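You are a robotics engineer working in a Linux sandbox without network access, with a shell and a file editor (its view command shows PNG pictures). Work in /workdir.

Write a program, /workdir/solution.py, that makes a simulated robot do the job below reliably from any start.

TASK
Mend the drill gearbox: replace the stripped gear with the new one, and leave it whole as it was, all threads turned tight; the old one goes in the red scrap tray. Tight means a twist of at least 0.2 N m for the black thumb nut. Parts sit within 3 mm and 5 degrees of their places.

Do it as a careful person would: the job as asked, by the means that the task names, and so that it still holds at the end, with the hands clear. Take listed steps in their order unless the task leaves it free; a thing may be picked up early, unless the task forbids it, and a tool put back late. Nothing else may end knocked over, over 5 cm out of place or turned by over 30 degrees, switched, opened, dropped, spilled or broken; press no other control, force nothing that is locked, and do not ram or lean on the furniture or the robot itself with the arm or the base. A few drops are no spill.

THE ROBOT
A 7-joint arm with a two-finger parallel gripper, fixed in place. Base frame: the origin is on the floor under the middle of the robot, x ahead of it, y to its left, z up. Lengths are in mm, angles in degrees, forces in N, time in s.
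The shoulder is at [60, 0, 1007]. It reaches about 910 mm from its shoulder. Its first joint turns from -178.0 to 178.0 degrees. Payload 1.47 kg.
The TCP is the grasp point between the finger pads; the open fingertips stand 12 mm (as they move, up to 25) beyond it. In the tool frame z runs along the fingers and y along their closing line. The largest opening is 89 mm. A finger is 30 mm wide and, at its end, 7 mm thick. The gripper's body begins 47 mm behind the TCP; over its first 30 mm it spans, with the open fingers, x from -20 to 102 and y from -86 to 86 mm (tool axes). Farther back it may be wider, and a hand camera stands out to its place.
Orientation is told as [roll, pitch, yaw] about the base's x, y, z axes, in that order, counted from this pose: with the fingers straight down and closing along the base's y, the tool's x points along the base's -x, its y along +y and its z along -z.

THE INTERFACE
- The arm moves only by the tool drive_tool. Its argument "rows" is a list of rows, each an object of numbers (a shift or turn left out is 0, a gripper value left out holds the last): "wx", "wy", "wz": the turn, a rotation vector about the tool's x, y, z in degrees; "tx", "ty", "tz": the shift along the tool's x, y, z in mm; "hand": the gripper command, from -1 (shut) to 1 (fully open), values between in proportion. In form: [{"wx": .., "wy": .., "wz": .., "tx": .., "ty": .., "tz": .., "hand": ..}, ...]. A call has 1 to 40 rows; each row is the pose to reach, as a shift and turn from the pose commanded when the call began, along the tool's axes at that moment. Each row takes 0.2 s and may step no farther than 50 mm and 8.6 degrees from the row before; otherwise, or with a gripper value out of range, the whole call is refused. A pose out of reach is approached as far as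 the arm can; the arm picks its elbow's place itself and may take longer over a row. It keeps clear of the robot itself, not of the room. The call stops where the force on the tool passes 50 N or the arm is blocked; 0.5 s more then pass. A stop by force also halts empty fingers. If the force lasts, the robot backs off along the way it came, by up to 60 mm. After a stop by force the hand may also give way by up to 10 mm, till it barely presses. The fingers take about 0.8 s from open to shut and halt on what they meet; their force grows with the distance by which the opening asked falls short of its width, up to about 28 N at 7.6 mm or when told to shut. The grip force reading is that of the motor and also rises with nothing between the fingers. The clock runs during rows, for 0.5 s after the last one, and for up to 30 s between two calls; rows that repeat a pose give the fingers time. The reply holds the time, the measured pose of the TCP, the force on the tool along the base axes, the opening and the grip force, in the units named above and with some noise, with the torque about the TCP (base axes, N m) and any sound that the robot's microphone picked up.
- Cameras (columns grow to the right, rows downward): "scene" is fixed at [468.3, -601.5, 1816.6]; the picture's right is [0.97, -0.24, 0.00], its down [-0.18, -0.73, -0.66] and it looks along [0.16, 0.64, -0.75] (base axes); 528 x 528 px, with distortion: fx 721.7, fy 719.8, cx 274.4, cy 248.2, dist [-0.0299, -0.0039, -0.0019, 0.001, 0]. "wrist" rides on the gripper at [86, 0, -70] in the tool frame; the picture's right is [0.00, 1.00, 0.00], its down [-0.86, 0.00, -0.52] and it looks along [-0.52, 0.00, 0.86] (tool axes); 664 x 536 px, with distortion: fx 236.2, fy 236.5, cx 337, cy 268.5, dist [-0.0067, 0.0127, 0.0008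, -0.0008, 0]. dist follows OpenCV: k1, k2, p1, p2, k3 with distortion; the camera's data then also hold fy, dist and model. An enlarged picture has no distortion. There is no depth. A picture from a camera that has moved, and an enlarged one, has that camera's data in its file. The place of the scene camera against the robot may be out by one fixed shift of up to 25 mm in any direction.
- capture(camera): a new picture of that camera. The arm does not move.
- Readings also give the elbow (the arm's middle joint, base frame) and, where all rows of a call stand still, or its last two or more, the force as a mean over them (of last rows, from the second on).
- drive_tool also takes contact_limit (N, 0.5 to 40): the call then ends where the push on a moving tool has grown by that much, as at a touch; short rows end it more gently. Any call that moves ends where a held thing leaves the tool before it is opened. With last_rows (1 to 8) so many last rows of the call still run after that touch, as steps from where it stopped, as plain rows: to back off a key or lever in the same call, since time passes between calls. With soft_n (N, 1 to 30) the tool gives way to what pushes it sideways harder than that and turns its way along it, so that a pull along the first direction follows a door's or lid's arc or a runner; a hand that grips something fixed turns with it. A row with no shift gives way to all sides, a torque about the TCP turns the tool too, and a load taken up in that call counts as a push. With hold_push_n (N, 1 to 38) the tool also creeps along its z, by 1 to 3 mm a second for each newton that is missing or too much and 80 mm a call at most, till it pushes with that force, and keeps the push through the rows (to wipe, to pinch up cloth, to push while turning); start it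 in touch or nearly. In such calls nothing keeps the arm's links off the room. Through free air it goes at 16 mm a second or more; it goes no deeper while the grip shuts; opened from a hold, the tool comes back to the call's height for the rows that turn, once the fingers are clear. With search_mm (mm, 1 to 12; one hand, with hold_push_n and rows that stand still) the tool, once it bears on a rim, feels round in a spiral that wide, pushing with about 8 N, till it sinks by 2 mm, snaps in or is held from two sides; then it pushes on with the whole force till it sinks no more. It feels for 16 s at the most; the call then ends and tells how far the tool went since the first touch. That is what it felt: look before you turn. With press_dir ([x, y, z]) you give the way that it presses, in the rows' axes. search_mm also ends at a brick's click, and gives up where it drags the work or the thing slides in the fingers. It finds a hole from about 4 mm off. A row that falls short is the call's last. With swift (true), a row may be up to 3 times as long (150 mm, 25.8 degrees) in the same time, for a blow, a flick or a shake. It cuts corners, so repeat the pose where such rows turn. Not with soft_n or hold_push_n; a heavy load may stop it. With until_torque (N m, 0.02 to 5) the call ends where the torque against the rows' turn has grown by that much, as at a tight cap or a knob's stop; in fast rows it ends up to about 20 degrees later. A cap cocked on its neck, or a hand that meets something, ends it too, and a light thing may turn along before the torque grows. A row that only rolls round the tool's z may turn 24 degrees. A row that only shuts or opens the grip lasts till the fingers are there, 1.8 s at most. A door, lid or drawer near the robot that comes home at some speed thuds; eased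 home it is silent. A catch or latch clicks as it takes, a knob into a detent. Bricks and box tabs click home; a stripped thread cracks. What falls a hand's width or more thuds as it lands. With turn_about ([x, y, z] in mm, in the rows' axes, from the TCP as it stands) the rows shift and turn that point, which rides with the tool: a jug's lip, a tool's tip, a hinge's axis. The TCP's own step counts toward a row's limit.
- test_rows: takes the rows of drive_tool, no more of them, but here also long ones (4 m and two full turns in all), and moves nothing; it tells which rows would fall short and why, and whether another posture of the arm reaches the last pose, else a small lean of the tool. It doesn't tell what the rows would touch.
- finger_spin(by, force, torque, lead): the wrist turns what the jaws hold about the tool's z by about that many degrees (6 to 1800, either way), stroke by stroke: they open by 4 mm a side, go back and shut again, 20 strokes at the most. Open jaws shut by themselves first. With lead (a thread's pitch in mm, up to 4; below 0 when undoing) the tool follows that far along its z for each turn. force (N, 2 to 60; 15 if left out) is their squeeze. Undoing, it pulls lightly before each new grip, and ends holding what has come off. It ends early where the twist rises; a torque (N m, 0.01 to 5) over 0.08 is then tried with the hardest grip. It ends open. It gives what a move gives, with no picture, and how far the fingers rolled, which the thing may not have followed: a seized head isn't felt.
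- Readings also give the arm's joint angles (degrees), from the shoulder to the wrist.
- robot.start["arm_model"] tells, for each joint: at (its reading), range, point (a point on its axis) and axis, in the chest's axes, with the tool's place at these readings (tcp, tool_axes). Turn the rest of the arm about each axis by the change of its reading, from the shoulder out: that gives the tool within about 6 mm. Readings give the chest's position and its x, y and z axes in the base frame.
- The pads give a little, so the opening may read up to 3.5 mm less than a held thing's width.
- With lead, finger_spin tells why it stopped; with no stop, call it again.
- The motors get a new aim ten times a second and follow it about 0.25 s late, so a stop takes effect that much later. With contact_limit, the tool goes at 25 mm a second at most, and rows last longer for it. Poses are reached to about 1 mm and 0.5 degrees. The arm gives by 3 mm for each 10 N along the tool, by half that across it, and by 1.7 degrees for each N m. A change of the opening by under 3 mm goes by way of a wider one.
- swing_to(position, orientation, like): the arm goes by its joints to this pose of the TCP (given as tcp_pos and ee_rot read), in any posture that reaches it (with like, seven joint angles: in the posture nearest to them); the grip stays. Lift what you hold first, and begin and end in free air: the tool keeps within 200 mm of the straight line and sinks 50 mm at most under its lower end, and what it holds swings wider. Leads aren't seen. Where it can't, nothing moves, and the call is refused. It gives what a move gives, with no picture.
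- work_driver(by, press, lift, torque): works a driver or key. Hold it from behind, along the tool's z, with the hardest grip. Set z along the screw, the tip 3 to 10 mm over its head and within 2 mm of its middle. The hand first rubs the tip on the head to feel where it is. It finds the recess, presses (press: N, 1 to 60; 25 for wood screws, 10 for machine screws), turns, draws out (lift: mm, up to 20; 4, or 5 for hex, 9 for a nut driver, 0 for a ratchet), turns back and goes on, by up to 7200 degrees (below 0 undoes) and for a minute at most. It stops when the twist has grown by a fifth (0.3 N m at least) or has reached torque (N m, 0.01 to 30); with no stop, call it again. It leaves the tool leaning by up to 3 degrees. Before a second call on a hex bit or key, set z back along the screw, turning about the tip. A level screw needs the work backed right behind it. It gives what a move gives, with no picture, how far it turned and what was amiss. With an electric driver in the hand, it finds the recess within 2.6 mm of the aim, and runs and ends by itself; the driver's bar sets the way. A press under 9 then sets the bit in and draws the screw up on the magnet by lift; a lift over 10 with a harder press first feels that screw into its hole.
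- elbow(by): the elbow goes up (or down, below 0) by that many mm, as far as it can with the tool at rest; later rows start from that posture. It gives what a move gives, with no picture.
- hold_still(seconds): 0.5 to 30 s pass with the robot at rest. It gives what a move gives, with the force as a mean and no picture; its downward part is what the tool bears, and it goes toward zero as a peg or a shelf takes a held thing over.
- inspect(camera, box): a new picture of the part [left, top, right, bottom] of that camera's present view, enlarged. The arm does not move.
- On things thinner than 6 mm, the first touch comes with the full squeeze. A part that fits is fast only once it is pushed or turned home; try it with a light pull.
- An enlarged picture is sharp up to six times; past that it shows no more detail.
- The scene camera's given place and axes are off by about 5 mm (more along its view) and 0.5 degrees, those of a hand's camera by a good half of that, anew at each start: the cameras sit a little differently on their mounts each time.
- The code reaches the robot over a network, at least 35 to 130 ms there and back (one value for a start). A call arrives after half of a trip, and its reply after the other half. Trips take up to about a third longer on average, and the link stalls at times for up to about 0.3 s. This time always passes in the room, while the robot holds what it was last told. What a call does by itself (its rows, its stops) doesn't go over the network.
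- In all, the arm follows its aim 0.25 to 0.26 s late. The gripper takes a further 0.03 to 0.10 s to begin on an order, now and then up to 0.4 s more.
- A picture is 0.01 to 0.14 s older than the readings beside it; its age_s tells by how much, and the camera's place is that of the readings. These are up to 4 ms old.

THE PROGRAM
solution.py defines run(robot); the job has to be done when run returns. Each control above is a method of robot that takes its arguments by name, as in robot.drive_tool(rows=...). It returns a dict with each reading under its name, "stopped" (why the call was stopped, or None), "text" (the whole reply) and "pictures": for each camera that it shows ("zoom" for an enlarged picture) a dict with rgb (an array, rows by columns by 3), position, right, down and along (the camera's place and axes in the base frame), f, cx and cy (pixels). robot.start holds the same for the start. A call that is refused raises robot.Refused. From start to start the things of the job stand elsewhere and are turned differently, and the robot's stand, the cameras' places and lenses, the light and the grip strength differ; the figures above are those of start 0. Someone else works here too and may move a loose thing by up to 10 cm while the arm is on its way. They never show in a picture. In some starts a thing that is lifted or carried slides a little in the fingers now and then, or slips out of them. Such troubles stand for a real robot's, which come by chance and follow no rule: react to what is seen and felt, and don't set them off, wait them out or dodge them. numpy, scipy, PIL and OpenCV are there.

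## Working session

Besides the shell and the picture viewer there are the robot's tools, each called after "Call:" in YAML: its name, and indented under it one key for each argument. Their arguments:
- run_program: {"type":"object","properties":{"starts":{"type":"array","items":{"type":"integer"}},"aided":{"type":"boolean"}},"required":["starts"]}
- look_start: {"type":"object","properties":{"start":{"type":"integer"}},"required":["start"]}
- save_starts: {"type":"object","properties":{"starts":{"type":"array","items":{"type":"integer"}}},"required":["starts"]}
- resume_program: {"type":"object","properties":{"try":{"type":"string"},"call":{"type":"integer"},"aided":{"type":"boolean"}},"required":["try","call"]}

Start 0 reads:
clock: 0.0
tcp_pos: [435.0, 193.1, 1105.7]
ee_rot: [0.0, 0.0, 0.0]
ft_force: [-0.9, 0.3, 0.1]
wrist_torque: [-0.03, -0.01, 0.0]
width: 88.8
grasp_force: 0.0
joint angles: [70.5, -13.8, -37.3, 105.4, -8.3, 85.7, -145.4]
elbow: [83.6, -35.7, 1303.6]
chest position: [0.1, -0.1, 1007.0]
chest axes: [[1.0, 0.0004, 0.0], [-0.0004, 1.0, 0.0], [0.0, 0.0, 1.0]]
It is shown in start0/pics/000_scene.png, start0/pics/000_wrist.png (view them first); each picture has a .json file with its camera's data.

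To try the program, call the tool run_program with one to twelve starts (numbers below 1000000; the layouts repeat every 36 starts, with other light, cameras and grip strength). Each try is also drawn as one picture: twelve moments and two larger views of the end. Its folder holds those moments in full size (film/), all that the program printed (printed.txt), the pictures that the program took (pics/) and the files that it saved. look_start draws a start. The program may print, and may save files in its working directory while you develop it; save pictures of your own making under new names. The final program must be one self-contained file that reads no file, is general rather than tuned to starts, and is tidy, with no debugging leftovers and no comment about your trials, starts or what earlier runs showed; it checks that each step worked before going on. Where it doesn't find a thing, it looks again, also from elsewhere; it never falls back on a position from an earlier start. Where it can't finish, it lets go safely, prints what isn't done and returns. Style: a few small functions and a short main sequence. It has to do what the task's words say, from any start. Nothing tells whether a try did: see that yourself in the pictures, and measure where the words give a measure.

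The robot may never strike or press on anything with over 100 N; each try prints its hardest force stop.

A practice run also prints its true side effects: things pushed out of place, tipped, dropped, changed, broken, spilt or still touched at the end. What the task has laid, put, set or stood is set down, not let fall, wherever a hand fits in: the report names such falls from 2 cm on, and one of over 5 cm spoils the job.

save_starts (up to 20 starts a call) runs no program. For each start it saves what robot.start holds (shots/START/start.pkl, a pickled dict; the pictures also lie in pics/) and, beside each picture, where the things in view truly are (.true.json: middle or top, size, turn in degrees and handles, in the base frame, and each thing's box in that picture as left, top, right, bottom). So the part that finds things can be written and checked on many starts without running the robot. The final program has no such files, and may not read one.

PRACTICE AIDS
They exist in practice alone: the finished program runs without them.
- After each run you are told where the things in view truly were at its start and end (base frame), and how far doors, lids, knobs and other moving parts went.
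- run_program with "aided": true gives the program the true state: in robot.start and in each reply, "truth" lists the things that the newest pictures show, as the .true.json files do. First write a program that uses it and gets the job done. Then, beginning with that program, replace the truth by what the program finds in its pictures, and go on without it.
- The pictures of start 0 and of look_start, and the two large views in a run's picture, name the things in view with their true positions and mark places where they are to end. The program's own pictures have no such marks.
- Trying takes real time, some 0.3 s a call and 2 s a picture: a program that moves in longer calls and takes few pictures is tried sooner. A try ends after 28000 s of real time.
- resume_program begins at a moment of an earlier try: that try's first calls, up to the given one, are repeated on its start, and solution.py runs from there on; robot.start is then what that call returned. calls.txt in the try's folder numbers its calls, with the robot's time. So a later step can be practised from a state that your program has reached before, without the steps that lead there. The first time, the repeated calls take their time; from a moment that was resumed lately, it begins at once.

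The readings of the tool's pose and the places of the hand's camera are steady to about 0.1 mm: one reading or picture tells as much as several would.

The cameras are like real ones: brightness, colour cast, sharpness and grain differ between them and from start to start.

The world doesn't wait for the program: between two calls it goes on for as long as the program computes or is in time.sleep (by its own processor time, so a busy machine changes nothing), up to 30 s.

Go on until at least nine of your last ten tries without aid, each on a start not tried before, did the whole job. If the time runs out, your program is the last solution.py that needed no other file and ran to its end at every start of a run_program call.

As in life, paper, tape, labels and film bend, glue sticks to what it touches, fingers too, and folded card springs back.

```bash
cd /workdir; ls -laR . | head -50; cat start0/pics/*.json; nproc; free -g; python3 -c "import cv2, scipy, numpy; print(cv2.__version__, scipy.__version__, numpy.__version__)"
```

```text
.:
total 16
drwxr-xr-x  4 agent agent 4096 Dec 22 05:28 .
drwxr-xr-x 22 root  root  4096 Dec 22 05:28 ..
drwxr-xr-x  2 agent agent 4096 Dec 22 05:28 pics
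drwxr-xr-x  3 agent agent 4096 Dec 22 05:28 start0

./pics:
total 8
drwxr-xr-x 2 agent agent 4096 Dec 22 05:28 .
drwxr-xr-x 4 agent agent 4096 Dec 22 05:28 ..

./start0:
total 12
drwxr-xr-x 3 agent agent 4096 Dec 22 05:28 .
drwxr-xr-x 4 agent agent 4096 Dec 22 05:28 ..
drwxr-xr-x 2 agent agent 4096 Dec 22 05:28 pics

./start0/pics:
total 780
drwxr-xr-x 2 agent agent   4096 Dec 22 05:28 .
drwxr-xr-x 3 agent agent   4096 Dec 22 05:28 ..
-rw-r--r-- 1 agent agent    273 Jan  1  1970 000_scene.json
-rw-r--r-- 1 agent agent 372563 Jan  1  1970 000_scene.png
-rw-r--r-- 1 agent agent    272 Jan  1  1970 000_wrist.json
-rw-r--r-- 1 agent agent 405903 Jan  1  1970 000_wrist.png
{"position": [468.3, -601.5, 1816.6], "right": [0.9714, -0.2374, 0.0], "down": [-0.179, -0.7324, -0.657], "along": [0.156, 0.6382, -0.7539], "f": 721.7, "cx": 274.4, "cy": 248.2, "fy": 719.8, "dist": [-0.0299, -0.0039, -0.0019, 0.001, 0], "model": "radial", "age_s": 0.088}{"position": [349.6, 192.8, 1174.7], "right": [-0.0009, 1.0, 0.0011], "down": [0.8559, 0.0002, 0.5171], "along": [0.5171, 0.0015, -0.8559], "f": 236.2, "cx": 337.0, "cy": 268.5, "fy": 236.5, "dist": [-0.0067, 0.0127, 0.0008, -0.0008, 0], "model": "radial", "age_s": 0.029}2
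               total        used        free      shared  buff/cache   available
Mem:               3           0           3           0           0           3
Swap:              0           0           0
4.12.0 1.16.1 2.3.5
```

View /workdir/start0/pics/000_scene.png

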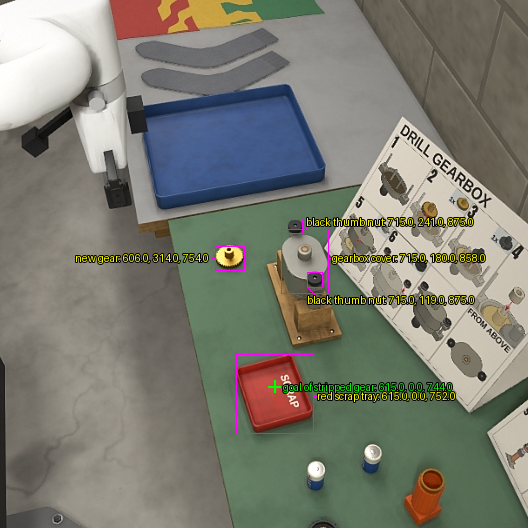

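View /workdir/start0/pics/000_wrist.png

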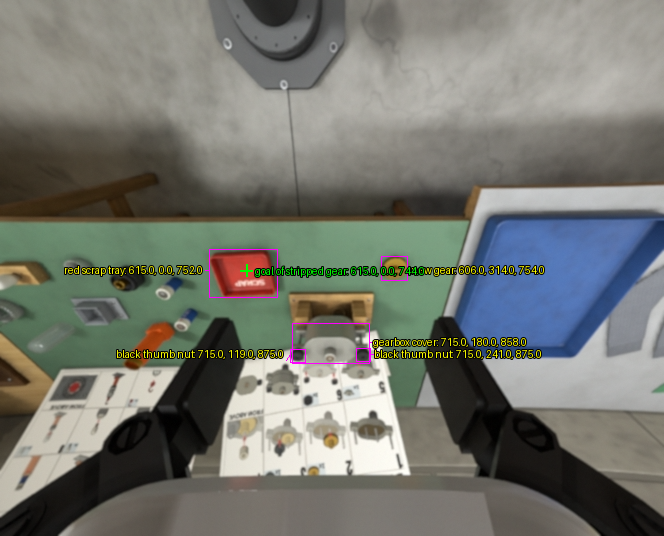

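Call:
save_starts:
  starts: [0,1,2,3,4,5,6,7,8,9,10,11,12,13,14,15,16,17,18,19]

```text
shots/0: start.pkl, pics/000_scene.true.json, pics/000_wrist.true.json
shots/1: start.pkl, pics/000_scene.true.json, pics/000_wrist.true.json
shots/2: start.pkl, pics/000_scene.true.json, pics/000_wrist.true.json
shots/3: start.pkl, pics/000_scene.true.json, pics/000_wrist.true.json
shots/4: start.pkl, pics/000_scene.true.json, pics/000_wrist.true.json
shots/5: start.pkl, pics/000_scene.true.json, pics/000_wrist.true.json
shots/6: start.pkl, pics/000_scene.true.json, pics/000_wrist.true.json
shots/7: start.pkl, pics/000_scene.true.json, pics/000_wrist.true.json
shots/8: start.pkl, pics/000_scene.true.json, pics/000_wrist.true.json
shots/9: start.pkl, pics/000_scene.true.json, pics/000_wrist.true.json
shots/10: start.pkl, pics/000_scene.true.json, pics/000_wrist.true.json
shots/11: start.pkl, pics/000_scene.true.json, pics/000_wrist.true.json
shots/12: start.pkl, pics/000_scene.true.json, pics/000_wrist.true.json
shots/13: start.pkl, pics/000_scene.true.json, pics/000_wrist.true.json
shots/14: start.pkl, pics/000_scene.true.json, pics/000_wrist.true.json
shots/15: start.pkl, pics/000_scene.true.json, pics/000_wrist.true.json
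shots/16: start.pkl, pics/000_scene.true.json, pics/000_wrist.true.json
shots/17: start.pkl, pics/000_scene.true.json, pics/000_wrist.true.json
shots/18: start.pkl, pics/000_scene.true.json, pics/000_wrist.true.json
shots/19: start.pkl, pics/000_scene.true.json, pics/000_wrist.true.json
```

```bash
cd /workdir; cat > solution.py <<'EOF'
import numpy as np
def run(robot):
    for k,v in robot.start.items():
        if k not in ('pictures',): print(k, v)
    for box in ([330,110,528,308],[330,230,528,428],[260,210,350,300],[255,250,355,350],[200,230,260,290], [380,140,480,240],[430,190,528,288],[330,190,430,290],[380,250,480,350],[428,290,528,390]):
        r = robot.inspect(camera='scene', box=box)
        print({k:(v if k!='rgb' else v.shape) for k,v in r['pictures']['zoom'].items()})
    print(r)
EOF
```

```text
(no output)
```

Call:
run_program:
  starts: [0]
  aided: true

```text
start 0: the program ran to its end; ended at 1 s after 10 calls; force stops 0; side effects: none; picture: runs/002_start0/film.png
truly, at the start (base frame, mm): new gear middle [606.0, 314.0, 754.0], turned -102.0 degrees; gearbox cover middle [715.0, 180.0, 858.0], turned -90.0 degrees; black thumb nut middle [715.0, 241.0, 875.0], turned -90.0 degrees; black thumb nut middle [715.0, 119.0, 875.0], turned -90.0 degrees; scrap top [615.0, 0.0, 744.0], turned -87.0 degrees; red scrap tray middle [615.0, 0.0, 752.0], turned -87.0 degrees
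truly, at the end (base frame, mm): new gear middle [606.0, 314.0, 754.0], turned -102.0 degrees; gearbox cover middle [715.0, 180.0, 858.0], turned -90.0 degrees; black thumb nut middle [715.0, 241.0, 875.0], turned -90.0 degrees; black thumb nut middle [715.0, 119.0, 875.0], turned -90.0 degrees; scrap top [615.0, 0.0, 744.0], turned -87.0 degrees; red scrap tray middle [615.0, 0.0, 752.0], turned -87.0 degrees
sition': array([ 468.3, -601.5, 1816.6]), 'right': array([ 0.9714, -0.2374,  0.    ]), 'down': array([-0.179 , -0.7324, -0.657 ]), 'along': array([ 0.156 ,  0.6382, -0.7539]), 'f': 3769.7, 'cx': -803.3, 'cy': -219.9, 'age_s': 0.072, 'rgb': (528, 528, 3)}
{'stopped': None, 'text': '5.22 times; it has an f, cx and cy of its own', '5.22 times; it has an f, cx and cy of its own': '', 'truth': [{'name': 'new gear', 'centre': [606.0, 314.0, 754.0], 'size': [51.0, 51.0, 28.0], 'yaw': -102.0, 'tilt': 0, 'foot_top_z': [740.0, 768.0]}, {'name': 'gearbox cover', 'centre': [715.0, 180.0, 858.0], 'size': [144.0, 70.0, 56.0], 'yaw': -90.0, 'tilt': 0, 'foot_top_z': [830.0, 886.0]}, {'name': 'black thumb nut', 'centre': [715.0, 241.0, 875.0], 'size': [26.0, 26.0, 15.0], 'yaw': -90.0, 'tilt': 0, 'foot_top_z': [868.0, 883.0]}, {'name': 'black thumb nut', 'centre': [715.0, 119.0, 875.0], 'size': [26.0, 26.0, 15.0], 'yaw': -90.0, 'tilt': 0, 'foot_top_z': [868.0, 883.0]}, {'name': 'scrap', 'top': [615.0, 0.0, 744.0], 'size': [109.0, 94.0], 'yaw': -87.0}, {'name': 'red scrap tray', 'centre': [615.0, 0.0, 752.0], 'size': [115.0, 100.0, 25.0], 'yaw': -87.0, 'tilt': 0, 'foot_top_z': [740.0, 765.0]}], 'pictures': {'zoom': {'position': array([ 468.3, -601.5, 1816.6]), 'right': array([ 0.9714, -0.2374,  0.    ]), 'down': array([-0.179 , -0.7324, -0.657 ]), 'along': array([ 0.156 ,  0.6382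, -0.7539]), 'f': 3769.7, 'cx': -803.3, 'cy': -219.9, 'age_s': 0.072, 'rgb': array([[[210, 200, 186],
        [209, 201, 186],
        [208, 201, 186],
        ...,
        [200, 191, 178],
        [200, 193, 179],
        [199, 193, 178]],

       [[210, 200, 187],
        [209, 200, 186],
        [207, 200, 185],
        ...,
        [201, 194, 179],
        [199, 192, 178],
        [200, 193, 178]],

       [[208, 200, 186],
        [209, 200, 186],
        [209, 201, 186],
        ...,
        [199, 193, 178],
        [201, 194, 179],
        [200, 193, 177]],

       ...,

       [[ 83, 105,  82],
        [ 82, 103,  81],
        [ 83, 104,  82],
        ...,
        [ 48,  61,  45],
        [ 47,  60,  43],
        [ 47,  61,  44]],

       [[ 83, 104,  81],
        [ 83, 105,  82],
        [ 84, 105,  82],
        ...,
        [ 47,  60,  44],
        [ 46,  59,  43],
        [ 46,  60,  43]],

       [[ 83, 104,  81],
        [ 83, 105,  81],
        [ 83, 105,  80],
        ...,
        [ 49,  62,  45],
        [ 46,  58,  43],
        [ 46,  58,  43]]], shape=(528, 528, 3), dtype=uint8)}}}
```

```bash
cd /workdir; ls -R runs/002_start0 | head -60; head -c 5000 runs/002_start0/printed.txt; cat runs/002_start0/calls.txt
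```

```text
runs/002_start0:
calls.txt
film
film.png
pics
printed.txt
solution.py

runs/002_start0/film:
00_0s.png
01_0s.png
02_0s.png
03_0s.png
04_0s.png
05_0s.png
06_1s.png
07_1s.png
08_1s.png
09_1s.png
10_1s.png
11_1s.png

runs/002_start0/pics:
000_scene.json
000_scene.png
000_wrist.json
000_wrist.png
001_zoom.json
001_zoom.png
002_zoom.json
002_zoom.png
003_zoom.json
003_zoom.png
004_zoom.json
004_zoom.png
005_zoom.json
005_zoom.png
006_zoom.json
006_zoom.png
007_zoom.json
007_zoom.png
008_zoom.json
008_zoom.png
009_zoom.json
009_zoom.png
010_zoom.json
010_zoom.png
stopped None
text clock: 0.0
tcp_pos: [435.0, 193.1, 1105.7]
ee_rot: [0.0, 0.0, 0.0]
ft_force: [-0.9, 0.3, 0.1]
wrist_torque: [-0.03, -0.01, 0.0]
width: 88.8
grasp_force: 0.0
joint angles: [70.5, -13.8, -37.3, 105.4, -8.3, 85.7, -145.4]
elbow: [83.6, -35.7, 1303.6]
chest position: [0.1, -0.1, 1007.0]
chest axes: [[1.0, 0.0004, 0.0], [-0.0004, 1.0, 0.0], [0.0, 0.0, 1.0]]
clock 0.0
tcp_pos [435.0, 193.1, 1105.7]
ee_rot [0.0, 0.0, 0.0]
ft_force [-0.9, 0.3, 0.1]
wrist_torque [-0.03, -0.01, 0.0]
width 88.8
grasp_force 0.0
joint angles [70.5, -13.8, -37.3, 105.4, -8.3, 85.7, -145.4]
elbow [83.6, -35.7, 1303.6]
chest position [0.1, -0.1, 1007.0]
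chest axes [[1.0, 0.0004, 0.0], [-0.0004, 1.0, 0.0], [0.0, 0.0, 1.0]]
truth [{'name': 'new gear', 'centre': [606.0, 314.0, 754.0], 'size': [51.0, 51.0, 28.0], 'yaw': -102.0, 'tilt': 0, 'foot_top_z': [740.0, 768.0]}, {'name': 'gearbox cover', 'centre': [715.0, 180.0, 858.0], 'size': [144.0, 70.0, 56.0], 'yaw': -90.0, 'tilt': 0, 'foot_top_z': [830.0, 886.0]}, {'name': 'black thumb nut', 'centre': [715.0, 241.0, 875.0], 'size': [26.0, 26.0, 15.0], 'yaw': -90.0, 'tilt': 0, 'foot_top_z': [868.0, 883.0]}, {'name': 'black thumb nut', 'centre': [715.0, 119.0, 875.0], 'size': [26.0, 26.0, 15.0], 'yaw': -90.0, 'tilt': 0, 'foot_top_z': [868.0, 883.0]}, {'name': 'scrap', 'top': [615.0, 0.0, 744.0], 'size': [109.0, 94.0], 'yaw': -87.0}, {'name': 'red scrap tray', 'centre': [615.0, 0.0, 752.0], 'size': [115.0, 100.0, 25.0], 'yaw': -87.0, 'tilt': 0, 'foot_top_z': [740.0, 765.0]}]
arm_model {'at': [70.5, -13.78, -37.32, 105.38, -8.35, 85.66, -145.41], 'range': [[-175.0, 175.0], [-116.0, 118.0], [-175.0, 175.0], [-3.0, 181.0], [-175.0, 175.0], [-95.0, 178.0], [-175.0, 175.0]], 'point': [[60.0, 0.0, 0.0], [60.0, 0.0, 0.0], [36.7, -65.8, 284.6], [80.2, -38.2, 294.5], [372.4, 149.9, 345.3], [372.4, 149.9, 345.3], [435.1, 193.1, 248.4]], 'axis': [[0.0, 0.0, 1.0], [-0.9427, 0.3338, 0.0], [-0.0795, -0.2245, 0.9712], [-0.5532, 0.8205, 0.1444], [0.8207, 0.5665, -0.075], [-0.5681, 0.823, -0.0004], [0.0008, 0.0001, -1.0]], 'slides': [False, False, False, False, False, False, False], 'tcp': [435.2, 193.1, 98.6], 'tool_axes': [[-1.0, -0.0004, -0.0008], [-0.0004, 1.0, 0.0001], [0.0008, 0.0001, -1.0]]}
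{'position': array([ 468.3, -601.5, 1816.6]), 'right': array([ 0.9714, -0.2374,  0.    ]), 'down': array([-0.179 , -0.7324, -0.657 ]), 'along': array([ 0.156 ,  0.6382, -0.7539]), 'f': 1913.8, 'cx': -147.2, 'cy': 368.0, 'age_s': 0.081, 'rgb': (528, 528, 3)}
{'position': array([ 468.3, -601.5, 1816.6]), 'right': array([ 0.9714, -0.2374,  0.    ]), 'down': array([-0.179 , -0.7324, -0.657 ]), 'along': array([ 0.156 ,  0.6382, -0.7539]), 'f': 1906.3, 'cx': -146.3, 'cy': 48.1, 'age_s': 0.115, 'rgb': (528, 528, 3)}
{'position': array([ 468.3, -601.5, 1816.6]), 'right': array([ 0.9714, -0.2374,  0.    ]), 'down': array([-0.179 , -0.7324, -0.657 ]), 'along': array([ 0.156 ,  0.6382, -0.7539]), 'f': 4217.7, 'cx': 85.1, 'cy': 223.8, 'age_s': 0.071, 'rgb': (528, 528, 3)}
{'position': array([ 468.3, -601.5, 1816.6]), 'right': array([ 0.9714, -0.2374,  0.    ]), 'down': array([-0.179 , -0.7324, -0.657 ]), 'along': array([ 0.156 ,  0.6382, -0.7539]), 'f': 3795.9, 'cx': 103.0, 'cy': -9.8, 'age_s': 0.095, 'rgb': (528, 528, 3)}
{'position': array([ 468.3, -601.5, 1816.6]), 'right': array([ 0.9714, -0.2374,  0.    ]), 'down': array([-0.179 , -0.7324, -0.657 ]), 'along': array([ 0.156 ,  0.6382, -0.7539]), 'f': 6326.5, 'cx': 653.4, 'cy': 159.8, 'age_s': 0.108, 'rgb': (528, 528, 3)}
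{'position': array([ 468.3, -601.5, 1816.6]), 'right': array([ 0.9714, -0.2374,  0.    ]), 'down': array([-0.179 , -0.7324, -0.657 ]), 'along': array([ 0.156 ,  0.6382, -0.7539]), 'f': 3792.7, 'cx': -554.7, 'cy': 570.6, 'age_s': 0.065, 'rgb': (528, 528, 3)}
{'position': array([ 468.3, -601.5, 1816.6]), 'right': array([ 0.9714, -0.2374,  0.    ]), 'down': array([-0.179 , -0.7324, -0.657 ]), 'along': array([ 0.156 ,  0.6382, -0.7539]), 'f': 3863.1, 'cx': -833.7, 'cy': 312.3, 'age_s': 0.098, 'rgb': (528, 528, 3)}
{'position': array([ 468.3, -601.5, 1816.6]), 'right': array([ 0.9714, -0.2374,  0.    ]), 'down': array([-0.179 , -0.7324, -0.657 ]), 'along': array([ 0.156 ,  0.6382, -0.7539]), 'f': 3795.9, 'cx': -291.9, 'cy': 306.6, 'age_s': 0.112, 'rgb': (528, 528, 3)}
{'position': array([ 468.3, -601.5, 1816.6]), 'right': array([ 0.9714, -0.2374,  0.    ]), 'down': array([-0.179 , -0.7324, -0.657 ]), 'along': array([ 0.156 ,  0.6382, -0.7539]), 'f': 3782.8, 'cx': -553.3, 'cy': -9.7, 'age_s': 0.125, 'rgb': (528, 528, 3)}
{'position': array([ 468.3, -601.5, 1816.6]), 'right': array([ 0.9714, -0.2374,  0.    ]), 'down': array([-0.179 , -0.7324, -0.657 ]), 'along': array([ 0.156 ,  0.6382, -0.7539]), 'f': 3769.7, 'cx': -803.3, 'cy': -219.9, 'age_s': 0.072, 'rgb': (528, 528, 3)}
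{'stopped': None, 'text': '5.22 times; it has an f, cx and cy of its own', '5.22 times; it has an f, cx and cy of its own': '', 'truth': [{'name': 'new gear', 'centre': [606.0, 3141 0.1 s inspect
2 0.2 s inspect
3 0.2 s inspect
4 0.3 s inspect
5 0.4 s inspect
6 0.5 s inspect
7 0.6 s inspect
8 0.7 s inspect
9 0.8 s inspect
10 0.8 s inspect
```

```bash
cd /workdir; mkdir -p tools view; cat > tools/mont.py <<'EOF'
import sys, cv2, numpy as np
def mont(files, out, cols=3, size=None):
    ims=[cv2.imread(f) if isinstance(f,str) else f for f in files]
    if size:
        ims=[cv2.resize(i,(size,int(round(i.shape[0]*size/i.shape[1]))),interpolation=cv2.INTER_AREA if size<i.shape[1] else cv2.INTER_CUBIC) for i in ims]
    h=max(i.shape[0] for i in ims); w=max(i.shape[1] for i in ims)
    rows=(len(ims)+cols-1)//cols
    M=np.zeros((rows*h,cols*w,3),np.uint8)
    for k,i in enumerate(ims):
        M[(k//cols)*h:(k//cols)*h+i.shape[0],(k%cols)*w:(k%cols)*w+i.shape[1]]=i
    cv2.imwrite(out,M)
if __name__=='__main__':
    out=sys.argv[1]; cols=int(sys.argv[2]); size=int(sys.argv[3]) or None
    mont(sys.argv[4:],out,cols,size)
EOF
P=runs/002_start0/pics; python3 tools/mont.py view/a.png 3 0 $P/001_zoom.png $P/002_zoom.png $P/003_zoom.png $P/004_zoom.png $P/005_zoom.png;  python3 tools/mont.py view/b.png 3 0 $P/00[6789]_zoom.png $P/010_zoom.png
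```

```text
(no output)
```

View /workdir/view/a.png

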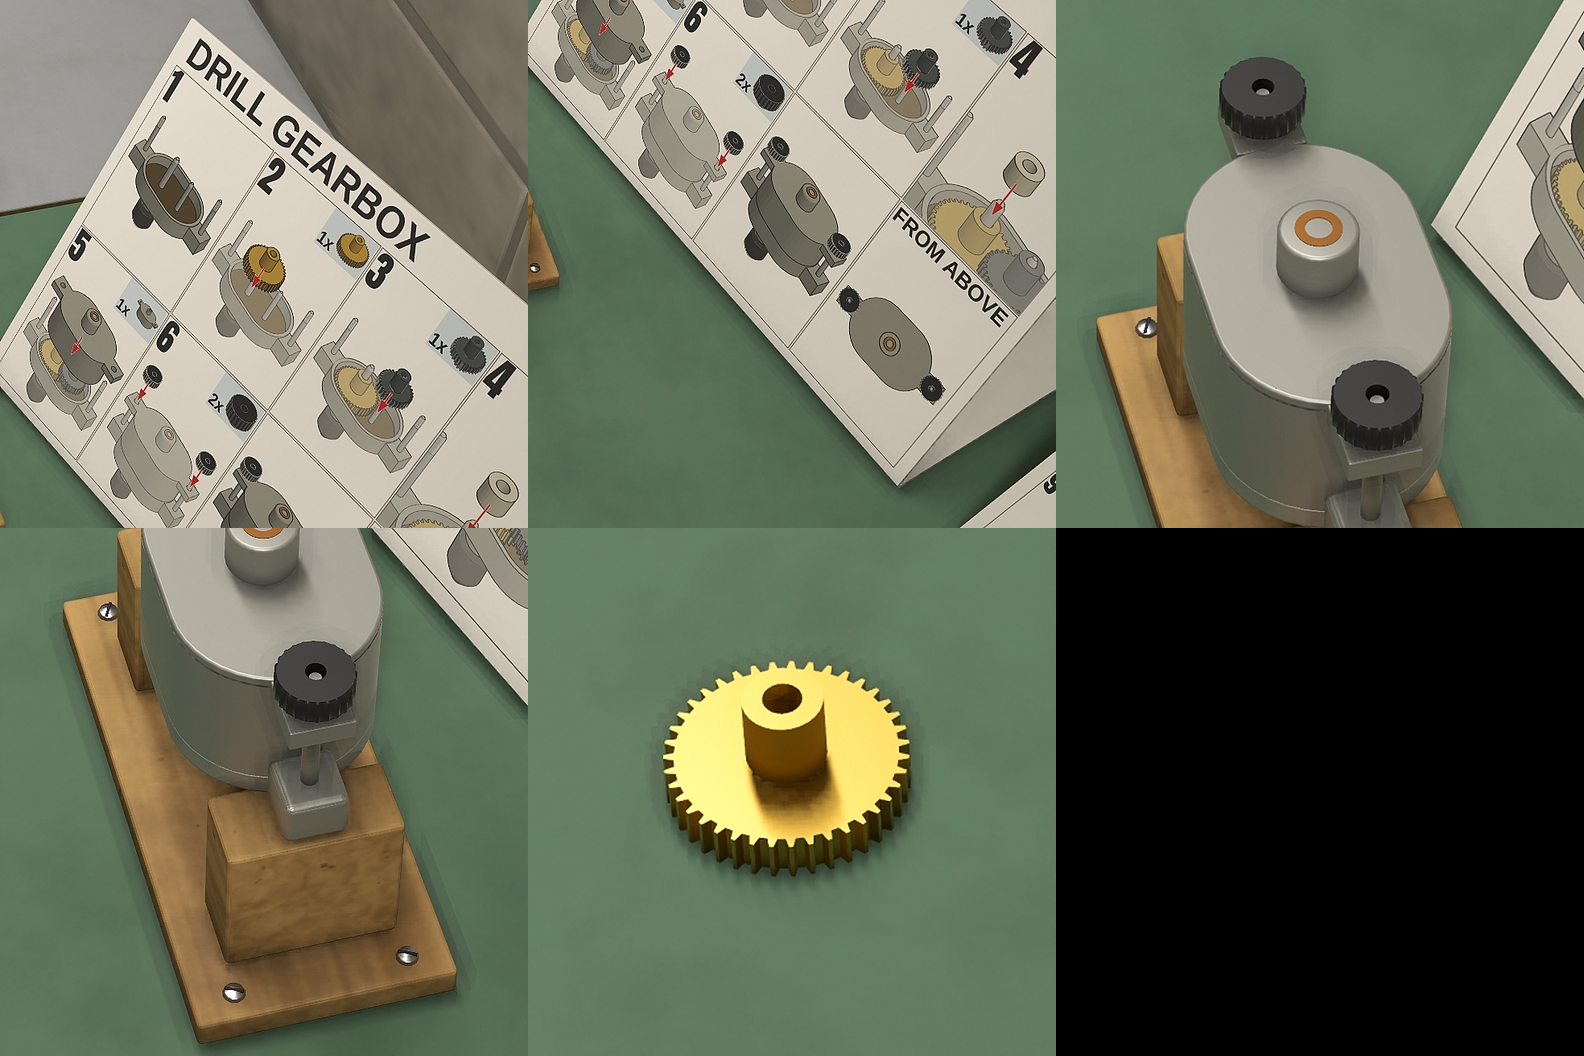

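View /workdir/view/b.png

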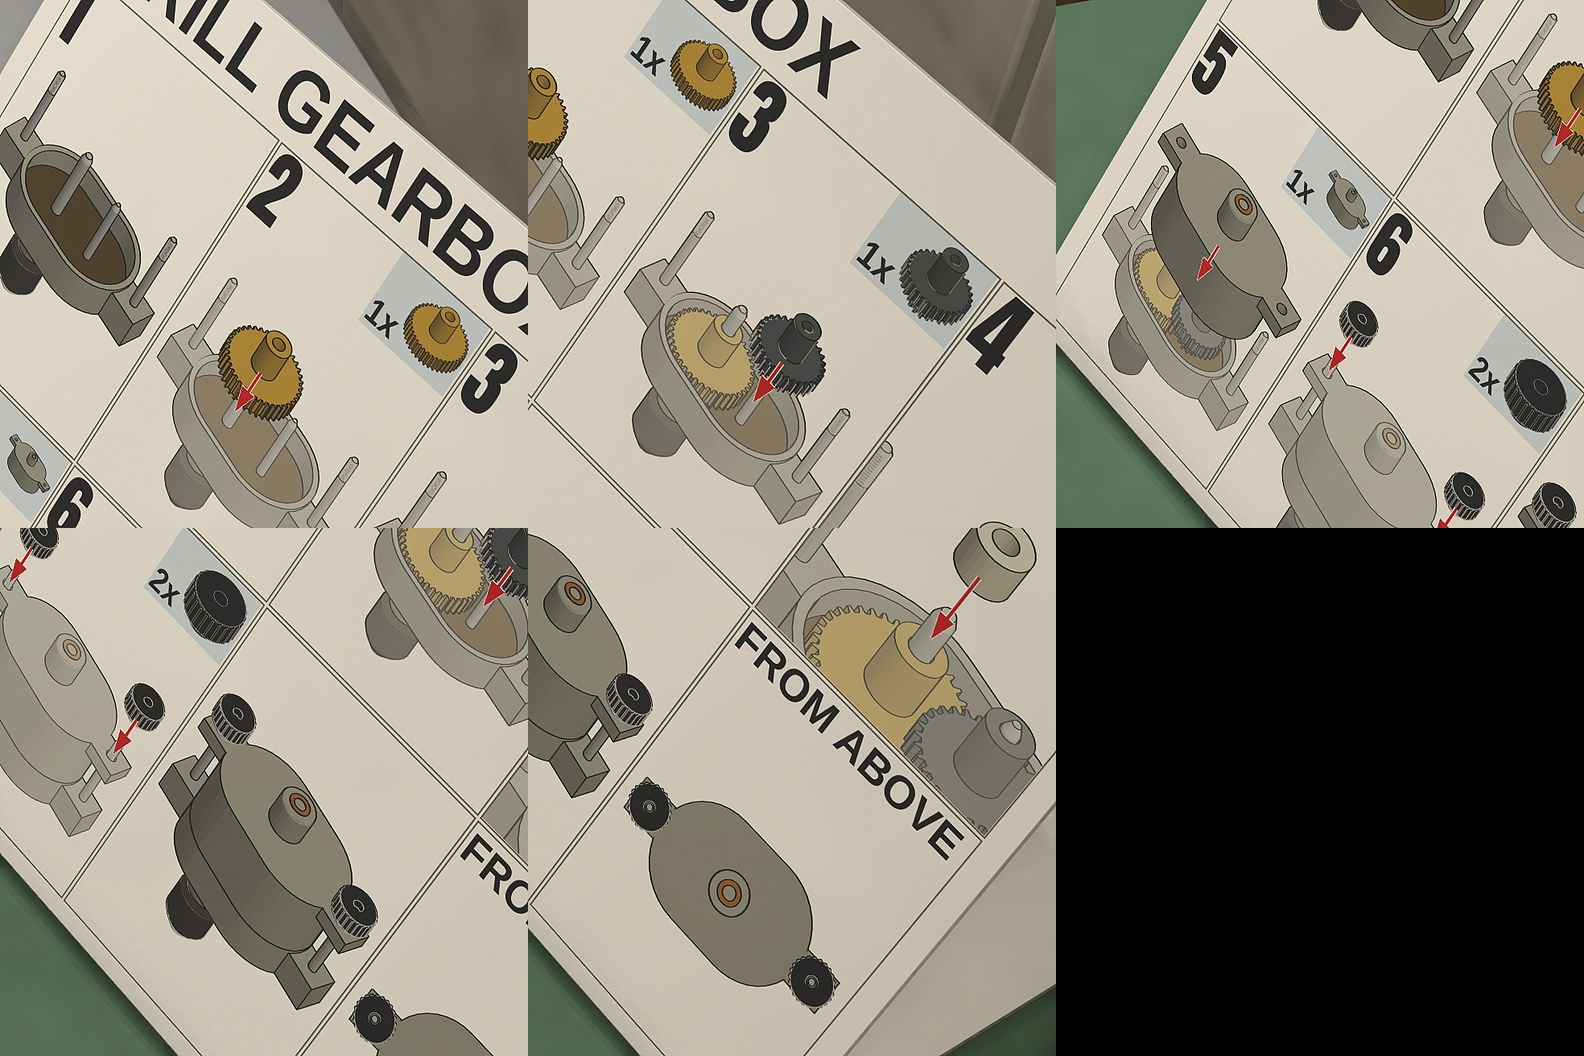

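```bash
cd /workdir; python3 tools/mont.py view/a.png 4 396 $(for i in 0 1 2 3 4 5 6 7 8 9 10 11; do echo shots/$i/pics/000_scene.png; done); python3 tools/mont.py view/b.png 4 396 $(for i in 12 13 14 15 16 17 18 19; do echo shots/$i/pics/000_scene.png; done)
python3 - <<'EOF'
import json,pickle
for i in range(20):
    s=pickle.load(open(f'shots/{i}/start.pkl','rb'))
    t=json.load(open(f'shots/{i}/pics/000_scene.true.json'))
    if i==0: print(t)
    print(i,s['tcp_pos'],s['ee_rot'],s['chest position'],s['joint angles'], s['pictures']['scene']['position'], s['pictures']['scene']['f'], s['pictures']['wrist']['f'], s['pictures']['wrist']['rgb'].shape)
    th=t if isinstance(t,list) else t.get('things',t)
    print('    ',[(x['name'][:9],x.get('centre',x.get('top')),x['yaw'],x['size']) for x in th if x['name']!='scrap'])
EOF
```

```text
{'time_s': 0.0, 'things': [{'name': 'new gear', 'centre': [606.0, 314.0, 754.0], 'size': [51.0, 51.0, 28.0], 'yaw': -102.0, 'tilt': 0, 'foot_top_z': [740.0, 768.0], 'box': [215, 246, 244, 270]}, {'name': 'gearbox cover', 'centre': [715.0, 180.0, 858.0], 'size': [144.0, 70.0, 56.0], 'yaw': -90.0, 'tilt': 0, 'foot_top_z': [830.0, 886.0], 'box': [281, 229, 328, 293]}, {'name': 'black thumb nut', 'centre': [715.0, 241.0, 875.0], 'size': [26.0, 26.0, 15.0], 'yaw': -90.0, 'tilt': 0, 'foot_top_z': [868.0, 883.0], 'box': [287, 219, 302, 233]}, {'name': 'black thumb nut', 'centre': [715.0, 119.0, 875.0], 'size': [26.0, 26.0, 15.0], 'yaw': -90.0, 'tilt': 0, 'foot_top_z': [868.0, 883.0], 'box': [307, 272, 322, 287]}, {'name': 'scrap', 'top': [615.0, 0.0, 744.0], 'size': [109.0, 94.0], 'yaw': -87.0}, {'name': 'red scrap tray', 'centre': [615.0, 0.0, 752.0], 'size': [115.0, 100.0, 25.0], 'yaw': -87.0, 'tilt': 0, 'foot_top_z': [740.0, 765.0], 'box': [236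, 354, 313, 433]}]}
0 [435.0, 193.1, 1105.7] [0.0, 0.0, 0.0] [0.1, -0.1, 1007.0] [70.5, -13.8, -37.3, 105.4, -8.3, 85.7, -145.4] [ 468.3 -601.5 1816.6] 721.7 236.2 (536, 664, 3)
     [('new gear', [606.0, 314.0, 754.0], -102.0, [51.0, 51.0, 28.0]), ('gearbox c', [715.0, 180.0, 858.0], -90.0, [144.0, 70.0, 56.0]), ('black thu', [715.0, 241.0, 875.0], -90.0, [26.0, 26.0, 15.0]), ('black thu', [715.0, 119.0, 875.0], -90.0, [26.0, 26.0, 15.0]), ('red scrap', [615.0, 0.0, 752.0], -87.0, [115.0, 100.0, 25.0])]
1 [387.4, -59.3, 1077.5] [0.0, 0.0, 0.0] [-0.0, 0.0, 1007.1] [63.3, -51.0, -45.6, 122.7, -34.0, 96.8, -154.0] [ 358.3  603.5 1520.2] 520.5 236.2 (536, 664, 3)
     [('new gear', [854.0, 97.0, 754.0], -167.0, [51.0, 51.0, 28.0]), ('gearbox c', [715.0, 130.0, 858.0], -90.0, [144.0, 70.0, 56.0]), ('black thu', [715.0, 191.0, 875.0], -90.0, [26.0, 26.0, 15.0]), ('black thu', [715.0, 69.0, 875.0], -90.0, [26.0, 26.0, 15.0]), ('red scrap', [615.0, -50.0, 752.0], -87.0, [115.0, 100.0, 25.0]), ('dry cell', [640.0, -210.0, 765.0], -65.0, [26.0, 26.0, 50.0])]
2 [421.8, -0.0, 1067.1] [0.0, 0.1, 0.0] [0.1, 0.0, 1007.0] [-82.7, -52.8, 52.0, 119.4, 39.3, 97.6, 141.2] [ -24.8  565.2 1797.1] 721.7 236.2 (536, 664, 3)
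     [('new gear', [670.0, 58.0, 754.0], -96.0, [51.0, 51.0, 28.0]), ('gearbox c', [665.0, 230.0, 858.0], -90.0, [144.0, 70.0, 56.0]), ('black thu', [665.0, 291.0, 875.0], -90.0, [26.0, 26.0, 15.0]), ('black thu', [665.0, 169.0, 875.0], -90.0, [26.0, 26.0, 15.0]), ('red scrap', [565.0, 50.0, 752.0], -87.0, [115.0, 100.0, 25.0]), ('dry cell', [590.0, -110.0, 765.0], -65.0, [26.0, 26.0, 50.0]), ('lamp head', [575.0, -200.0, 758.0], 90.0, [52.0, 52.0, 36.0]), ('dry cell', [680.0, -105.0, 765.0], -90.0, [26.0, 26.0, 50.0]), ('reflector', [545.0, -290.0, 748.0], 90.0, [32.0, 32.0, 16.0])]
3 [325.2, 157.9, 1119.9] [0.0, 0.0, 0.0] [0.0, -0.1, 1006.9] [59.1, -34.1, -18.9, 120.4, -10.5, 92.2, -137.1] [ 246.5 -201.3 1573.4] 665.1 236.2 (536, 664, 3)
     [('new gear', [732.0, 18.0, 754.0], -97.0, [51.0, 51.0, 28.0]), ('gearbox c', [665.0, 230.0, 858.0], -90.0, [144.0, 70.0, 56.0]), ('black thu', [665.0, 291.0, 875.0], -90.0, [26.0, 26.0, 15.0]), ('black thu', [665.0, 169.0, 875.0], -90.0, [26.0, 26.0, 15.0])]
4 [414.6, 205.8, 1072.1] [0.0, 0.0, 0.0] [-0.1, 0.1, 1007.0] [61.3, -15.3, -26.9, 113.6, -7.0, 80.1, -143.6] [ 187.9 -426.5 1491.9] 658.0 236.2 (536, 664, 3)
     [('new gear', [639.0, -121.0, 754.0], -17.0, [51.0, 51.0, 28.0]), ('gearbox c', [615.0, 80.0, 858.0], -90.0, [144.0, 70.0, 56.0]), ('black thu', [615.0, 141.0, 875.0], -90.0, [26.0, 26.0, 15.0]), ('black thu', [615.0, 19.0, 875.0], -90.0, [26.0, 26.0, 15.0])]
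5 [398.9, 355.1, 1072.4] [0.0, 0.0, 0.0] [-0.0, 0.0, 1006.8] [45.7, 2.3, 0.6, 96.9, 0.0, 80.8, -133.6] [ 253.6 -551.4 1781.2] 721.7 236.2 (536, 664, 3)
     [('new gear', [637.0, 7.0, 754.0], -66.0, [51.0, 51.0, 28.0]), ('gearbox c', [615.0, 180.0, 858.0], -90.0, [144.0, 70.0, 56.0]), ('black thu', [615.0, 241.0, 875.0], -90.0, [26.0, 26.0, 15.0]), ('black thu', [615.0, 119.0, 875.0], -90.0, [26.0, 26.0, 15.0])]
6 [438.7, 161.3, 1139.4] [0.0, -0.1, 0.0] [0.0, -0.1, 1007.0] [93.5, -23.7, -54.1, 99.9, -19.0, 94.2, -139.6] [ 107.6  866.4 1580.3] 585.4 236.2 (536, 664, 3)
     [('new gear', [496.0, 461.0, 754.0], 122.0, [51.0, 51.0, 28.0]), ('gearbox c', [415.0, 530.0, 858.0], -90.0, [144.0, 70.0, 56.0]), ('black thu', [415.0, 591.0, 875.0], -90.0, [26.0, 26.0, 15.0]), ('black thu', [415.0, 469.0, 875.0], -90.0, [26.0, 26.0, 15.0]), ('lamp hand', [480.0, 110.0, 794.0], -78.0, [38.0, 38.0, 109.0]), ('dry cell', [430.0, 195.0, 765.0], -90.0, [26.0, 26.0, 50.0]), ('dry cell', [340.0, 190.0, 765.0], -65.0, [26.0, 26.0, 50.0]), ('lamp head', [325.0, 100.0, 758.0], 90.0, [52.0, 52.0, 36.0]), ('red scrap', [418.0, 296.0, 752.0], -152.0, [115.0, 100.0, 25.0]), ('reflector', [295.0, 10.0, 748.0], 90.0, [32.0, 32.0, 16.0])]
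7 [376.5, -107.2, 1064.9] [0.0, 0.0, -0.1] [0.0, -0.0, 1007.0] [-82.6, -44.8, 43.2, 125.6, 28.8, 90.3, 131.3] [  27.6 -500.2 1567.6] 602.3 236.2 (536, 664, 3)
     [('new gear', [593.0, -492.0, 754.0], 88.0, [51.0, 51.0, 28.0]), ('gearbox c', [597.0, -343.0, 858.0], -135.0, [144.0, 70.0, 56.0]), ('black thu', [641.0, -300.0, 875.0], -135.0, [26.0, 26.0, 15.0]), ('black thu', [554.0, -386.0, 875.0], -135.0, [26.0, 26.0, 15.0])]
8 [421.8, 288.1, 1118.2] [0.0, 0.0, 0.0] [-0.1, -0.0, 1007.1] [38.3, -2.2, 0.2, 94.6, 0.0, 87.6, -141.5] [ 148.  -425.3 1456. ] 608.7 236.2 (536, 664, 3)
     [('new gear', [450.0, -9.0, 754.0], -110.0, [51.0, 51.0, 28.0]), ('gearbox c', [565.0, 80.0, 858.0], -90.0, [144.0, 70.0, 56.0]), ('black thu', [565.0, 141.0, 875.0], -90.0, [26.0, 26.0, 15.0]), ('black thu', [565.0, 19.0, 875.0], -90.0, [26.0, 26.0, 15.0])]
9 [377.1, 104.9, 1075.8] [0.0, 0.0, 0.0] [0.0, -0.1, 1007.1] [68.9, -37.3, -35.8, 124.5, -20.8, 87.4, -140.0] [ 203.9  612.8 1512.1] 652.9 236.2 (536, 664, 3)
     [('new gear', [627.0, 153.0, 754.0], 71.0, [51.0, 51.0, 28.0]), ('gearbox c', [565.0, 280.0, 858.0], -90.0, [144.0, 70.0, 56.0]), ('black thu', [565.0, 341.0, 875.0], -90.0, [26.0, 26.0, 15.0]), ('black thu', [565.0, 219.0, 875.0], -90.0, [26.0, 26.0, 15.0]), ('red scrap', [507.0, 125.0, 752.0], -103.0, [115.0, 100.0, 25.0]), ('dry cell', [490.0, -60.0, 765.0], -65.0, [26.0, 26.0, 50.0]), ('dry cell', [580.0, -55.0, 765.0], -90.0, [26.0, 26.0, 50.0]), ('lamp head', [475.0, -150.0, 758.0], 90.0, [52.0, 52.0, 36.0])]
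10 [166.2, -341.6, 1143.3] [0.0, 0.0, 0.0] [-0.1, -0.0, 1007.0] [-72.7, -21.3, 0.0, 109.0, 0.0, 92.3, 107.2] [  99.7   12.6 1584.2] 721.7 236.2 (536, 664, 3)
     [('new gear', [644.0, -193.0, 754.0], -59.0, [51.0, 51.0, 28.0]), ('gearbox c', [565.0, -320.0, 858.0], -90.0, [144.0, 70.0, 56.0]), ('black thu', [565.0, -259.0, 875.0], -90.0, [26.0, 26.0, 15.0]), ('black thu', [565.0, -381.0, 875.0], -90.0, [26.0, 26.0, 15.0])]
11 [424.0, 52.9, 1163.9] [0.0, 0.0, 0.0] [-0.0, -0.2, 1007.0] [84.5, -36.5, -48.1, 101.2, -27.0, 103.5, -144.1] [  90.1  537.9 1489. ] 601.1 236.2 (536, 664, 3)
     [('new gear', [588.0, -2.0, 754.0], -150.0, [51.0, 51.0, 28.0]), ('gearbox c', [565.0, 230.0, 858.0], -90.0, [144.0, 70.0, 56.0]), ('black thu', [565.0, 291.0, 875.0], -90.0, [26.0, 26.0, 15.0]), ('black thu', [565.0, 169.0, 875.0], -90.0, [26.0, 26.0, 15.0]), ('red scrap', [465.0, 50.0, 752.0], -87.0, [115.0, 100.0, 25.0]), ('dry cell', [490.0, -110.0, 765.0], -65.0, [26.0, 26.0, 50.0])]
12 [383.4, 302.8, 1077.2] [0.0, 0.0, 0.0] [0.1, 0.0, 1007.1] [43.2, -7.0, 0.0, 106.5, 0.0, 80.5, -136.9] [ 179.2 -492.  1383.7] 662.7 236.2 (536, 664, 3)
     [('new gear', [722.0, -45.0, 754.0], 170.0, [51.0, 51.0, 28.0]), ('gearbox c', [615.0, 130.0, 858.0], -90.0, [144.0, 70.0, 56.0]), ('black thu', [615.0, 191.0, 875.0], -90.0, [26.0, 26.0, 15.0]), ('black thu', [615.0, 69.0, 875.0], -90.0, [26.0, 26.0, 15.0])]
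13 [405.8, 240.2, 1157.2] [0.0, 0.0, 0.0] [0.0, 0.0, 1007.0] [35.7, -8.6, -0.8, 94.9, -0.1, 93.7, -145.1] [-155.5  476.1 1567.7] 547.2 236.2 (536, 664, 3)
     [('new gear', [319.0, 637.0, 754.0], 146.0, [51.0, 51.0, 28.0]), ('gearbox c', [378.0, 491.0, 858.0], -45.0, [144.0, 70.0, 56.0]), ('black thu', [335.0, 535.0, 875.0], -45.0, [26.0, 26.0, 15.0]), ('black thu', [421.0, 448.0, 875.0], -45.0, [26.0, 26.0, 15.0]), ('red scrap', [435.0, 293.0, 752.0], -42.0, [115.0, 100.0, 25.0]), ('dry cell', [566.0, 198.0, 765.0], -20.0, [26.0, 26.0, 50.0])]
14 [405.0, -252.6, 1115.9] [0.0, 0.0, 0.0] [-0.1, 0.1, 1007.1] [-36.6, -9.1, 0.3, 102.3, 0.0, 86.8, 143.7] [ 246.2  563.  1373.8] 553.3 236.2 (536, 664, 3)
     [('new gear', [708.0, -54.0, 754.0], -164.0, [51.0, 51.0, 28.0]), ('gearbox c', [665.0, 130.0, 858.0], -90.0, [144.0, 70.0, 56.0]), ('black thu', [665.0, 191.0, 875.0], -90.0, [26.0, 26.0, 15.0]), ('black thu', [665.0, 69.0, 875.0], -90.0, [26.0, 26.0, 15.0]), ('dry cell', [590.0, -210.0, 765.0], -65.0, [26.0, 26.0, 50.0]), ('lamp head', [575.0, -300.0, 758.0], 90.0, [52.0, 52.0, 36.0]), ('reflector', [545.0, -390.0, 748.0], 90.0, [32.0, 32.0, 16.0]), ('dry cell', [680.0, -205.0, 765.0], -90.0, [26.0, 26.0, 50.0])]
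15 [414.9, 0.7, 1124.3] [0.0, 0.0, 0.0] [-0.1, -0.1, 1007.1] [89.7, -54.5, -48.1, 109.6, -39.7, 108.6, -138.0] [ 360.6 -435.8 1512.1] 618.5 236.2 (536, 664, 3)
     [('new gear', [589.0, 14.0, 754.0], 64.0, [51.0, 51.0, 28.0]), ('gearbox c', [715.0, 130.0, 858.0], -90.0, [144.0, 70.0, 56.0]), ('black thu', [715.0, 191.0, 875.0], -90.0, [26.0, 26.0, 15.0]), ('black thu', [715.0, 69.0, 875.0], -90.0, [26.0, 26.0, 15.0])]
16 [422.1, 263.6, 1098.1] [0.0, 0.0, 0.0] [0.0, -0.0, 1006.9] [35.1, -5.7, 0.9, 101.7, 0.1, 84.0, -144.1] [ 242.4 -471.9 1348.9] 661.7 236.2 (536, 664, 3)
     [('new gear', [719.0, 33.0, 754.0], 102.0, [51.0, 51.0, 28.0]), ('gearbox c', [665.0, 180.0, 858.0], -90.0, [144.0, 70.0, 56.0]), ('black thu', [665.0, 241.0, 875.0], -90.0, [26.0, 26.0, 15.0]), ('black thu', [665.0, 119.0, 875.0], -90.0, [26.0, 26.0, 15.0])]
17 [507.0, -46.0, 1083.5] [0.0, 0.0, 0.1] [-0.0, 0.2, 1007.1] [71.9, 49.0, -113.6, 100.5, 44.6, 100.3, 138.2] [ 206.   556.  1508.2] 527.7 236.2 (536, 664, 3)
     [('new gear', [778.0, 16.0, 754.0], -48.0, [51.0, 51.0, 28.0]), ('gearbox c', [665.0, 130.0, 858.0], -90.0, [144.0, 70.0, 56.0]), ('black thu', [665.0, 191.0, 875.0], -90.0, [26.0, 26.0, 15.0]), ('black thu', [665.0, 69.0, 875.0], -90.0, [26.0, 26.0, 15.0]), ('red scrap', [565.0, -50.0, 752.0], -87.0, [115.0, 100.0, 25.0]), ('dry cell', [590.0, -210.0, 765.0], -65.0, [26.0, 26.0, 50.0]), ('dry cell', [680.0, -205.0, 765.0], -90.0, [26.0, 26.0, 50.0]), ('lamp head', [575.0, -300.0, 758.0], 90.0, [52.0, 52.0, 36.0]), ('lamp hand', [730.0, -290.0, 794.0], -78.0, [38.0, 38.0, 109.0])]
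18 [297.2, 119.4, 1163.4] [0.0, 0.0, 0.1] [0.1, 0.1, 1006.9] [58.3, -39.9, -17.5, 116.2, -11.3, 102.1, -137.7] [ 222.7  633.6 1459.6] 531.3 236.2 (536, 664, 3)
     [('new gear', [652.0, 91.0, 754.0], -151.0, [51.0, 51.0, 28.0]), ('gearbox c', [565.0, 80.0, 858.0], -90.0, [144.0, 70.0, 56.0]), ('black thu', [565.0, 141.0, 875.0], -90.0, [26.0, 26.0, 15.0]), ('black thu', [565.0, 19.0, 875.0], -90.0, [26.0, 26.0, 15.0])]
19 [406.4, -66.1, 1106.0] [0.0, 0.0, 0.1] [0.0, -0.1, 1007.3] [-93.5, -51.2, 48.4, 114.1, 36.6, 102.5, 130.8] [ 353.8 -485.7 1577.9] 554.5 236.2 (536, 664, 3)
     [('new gear', [623.0, -107.0, 754.0], -4.0, [51.0, 51.0, 28.0]), ('gearbox c', [565.0, 80.0, 858.0], -90.0, [144.0, 70.0, 56.0]), ('black thu', [565.0, 141.0, 875.0], -90.0, [26.0, 26.0, 15.0]), ('black thu', [565.0, 19.0, 875.0], -90.0, [26.0, 26.0, 15.0]), ('red scrap', [465.0, -100.0, 752.0], -87.0, [115.0, 100.0, 25.0]), ('dry cell', [490.0, -260.0, 765.0], -65.0, [26.0, 26.0, 50.0]), ('dry cell', [580.0, -255.0, 765.0], -90.0, [26.0, 26.0, 50.0])]
```

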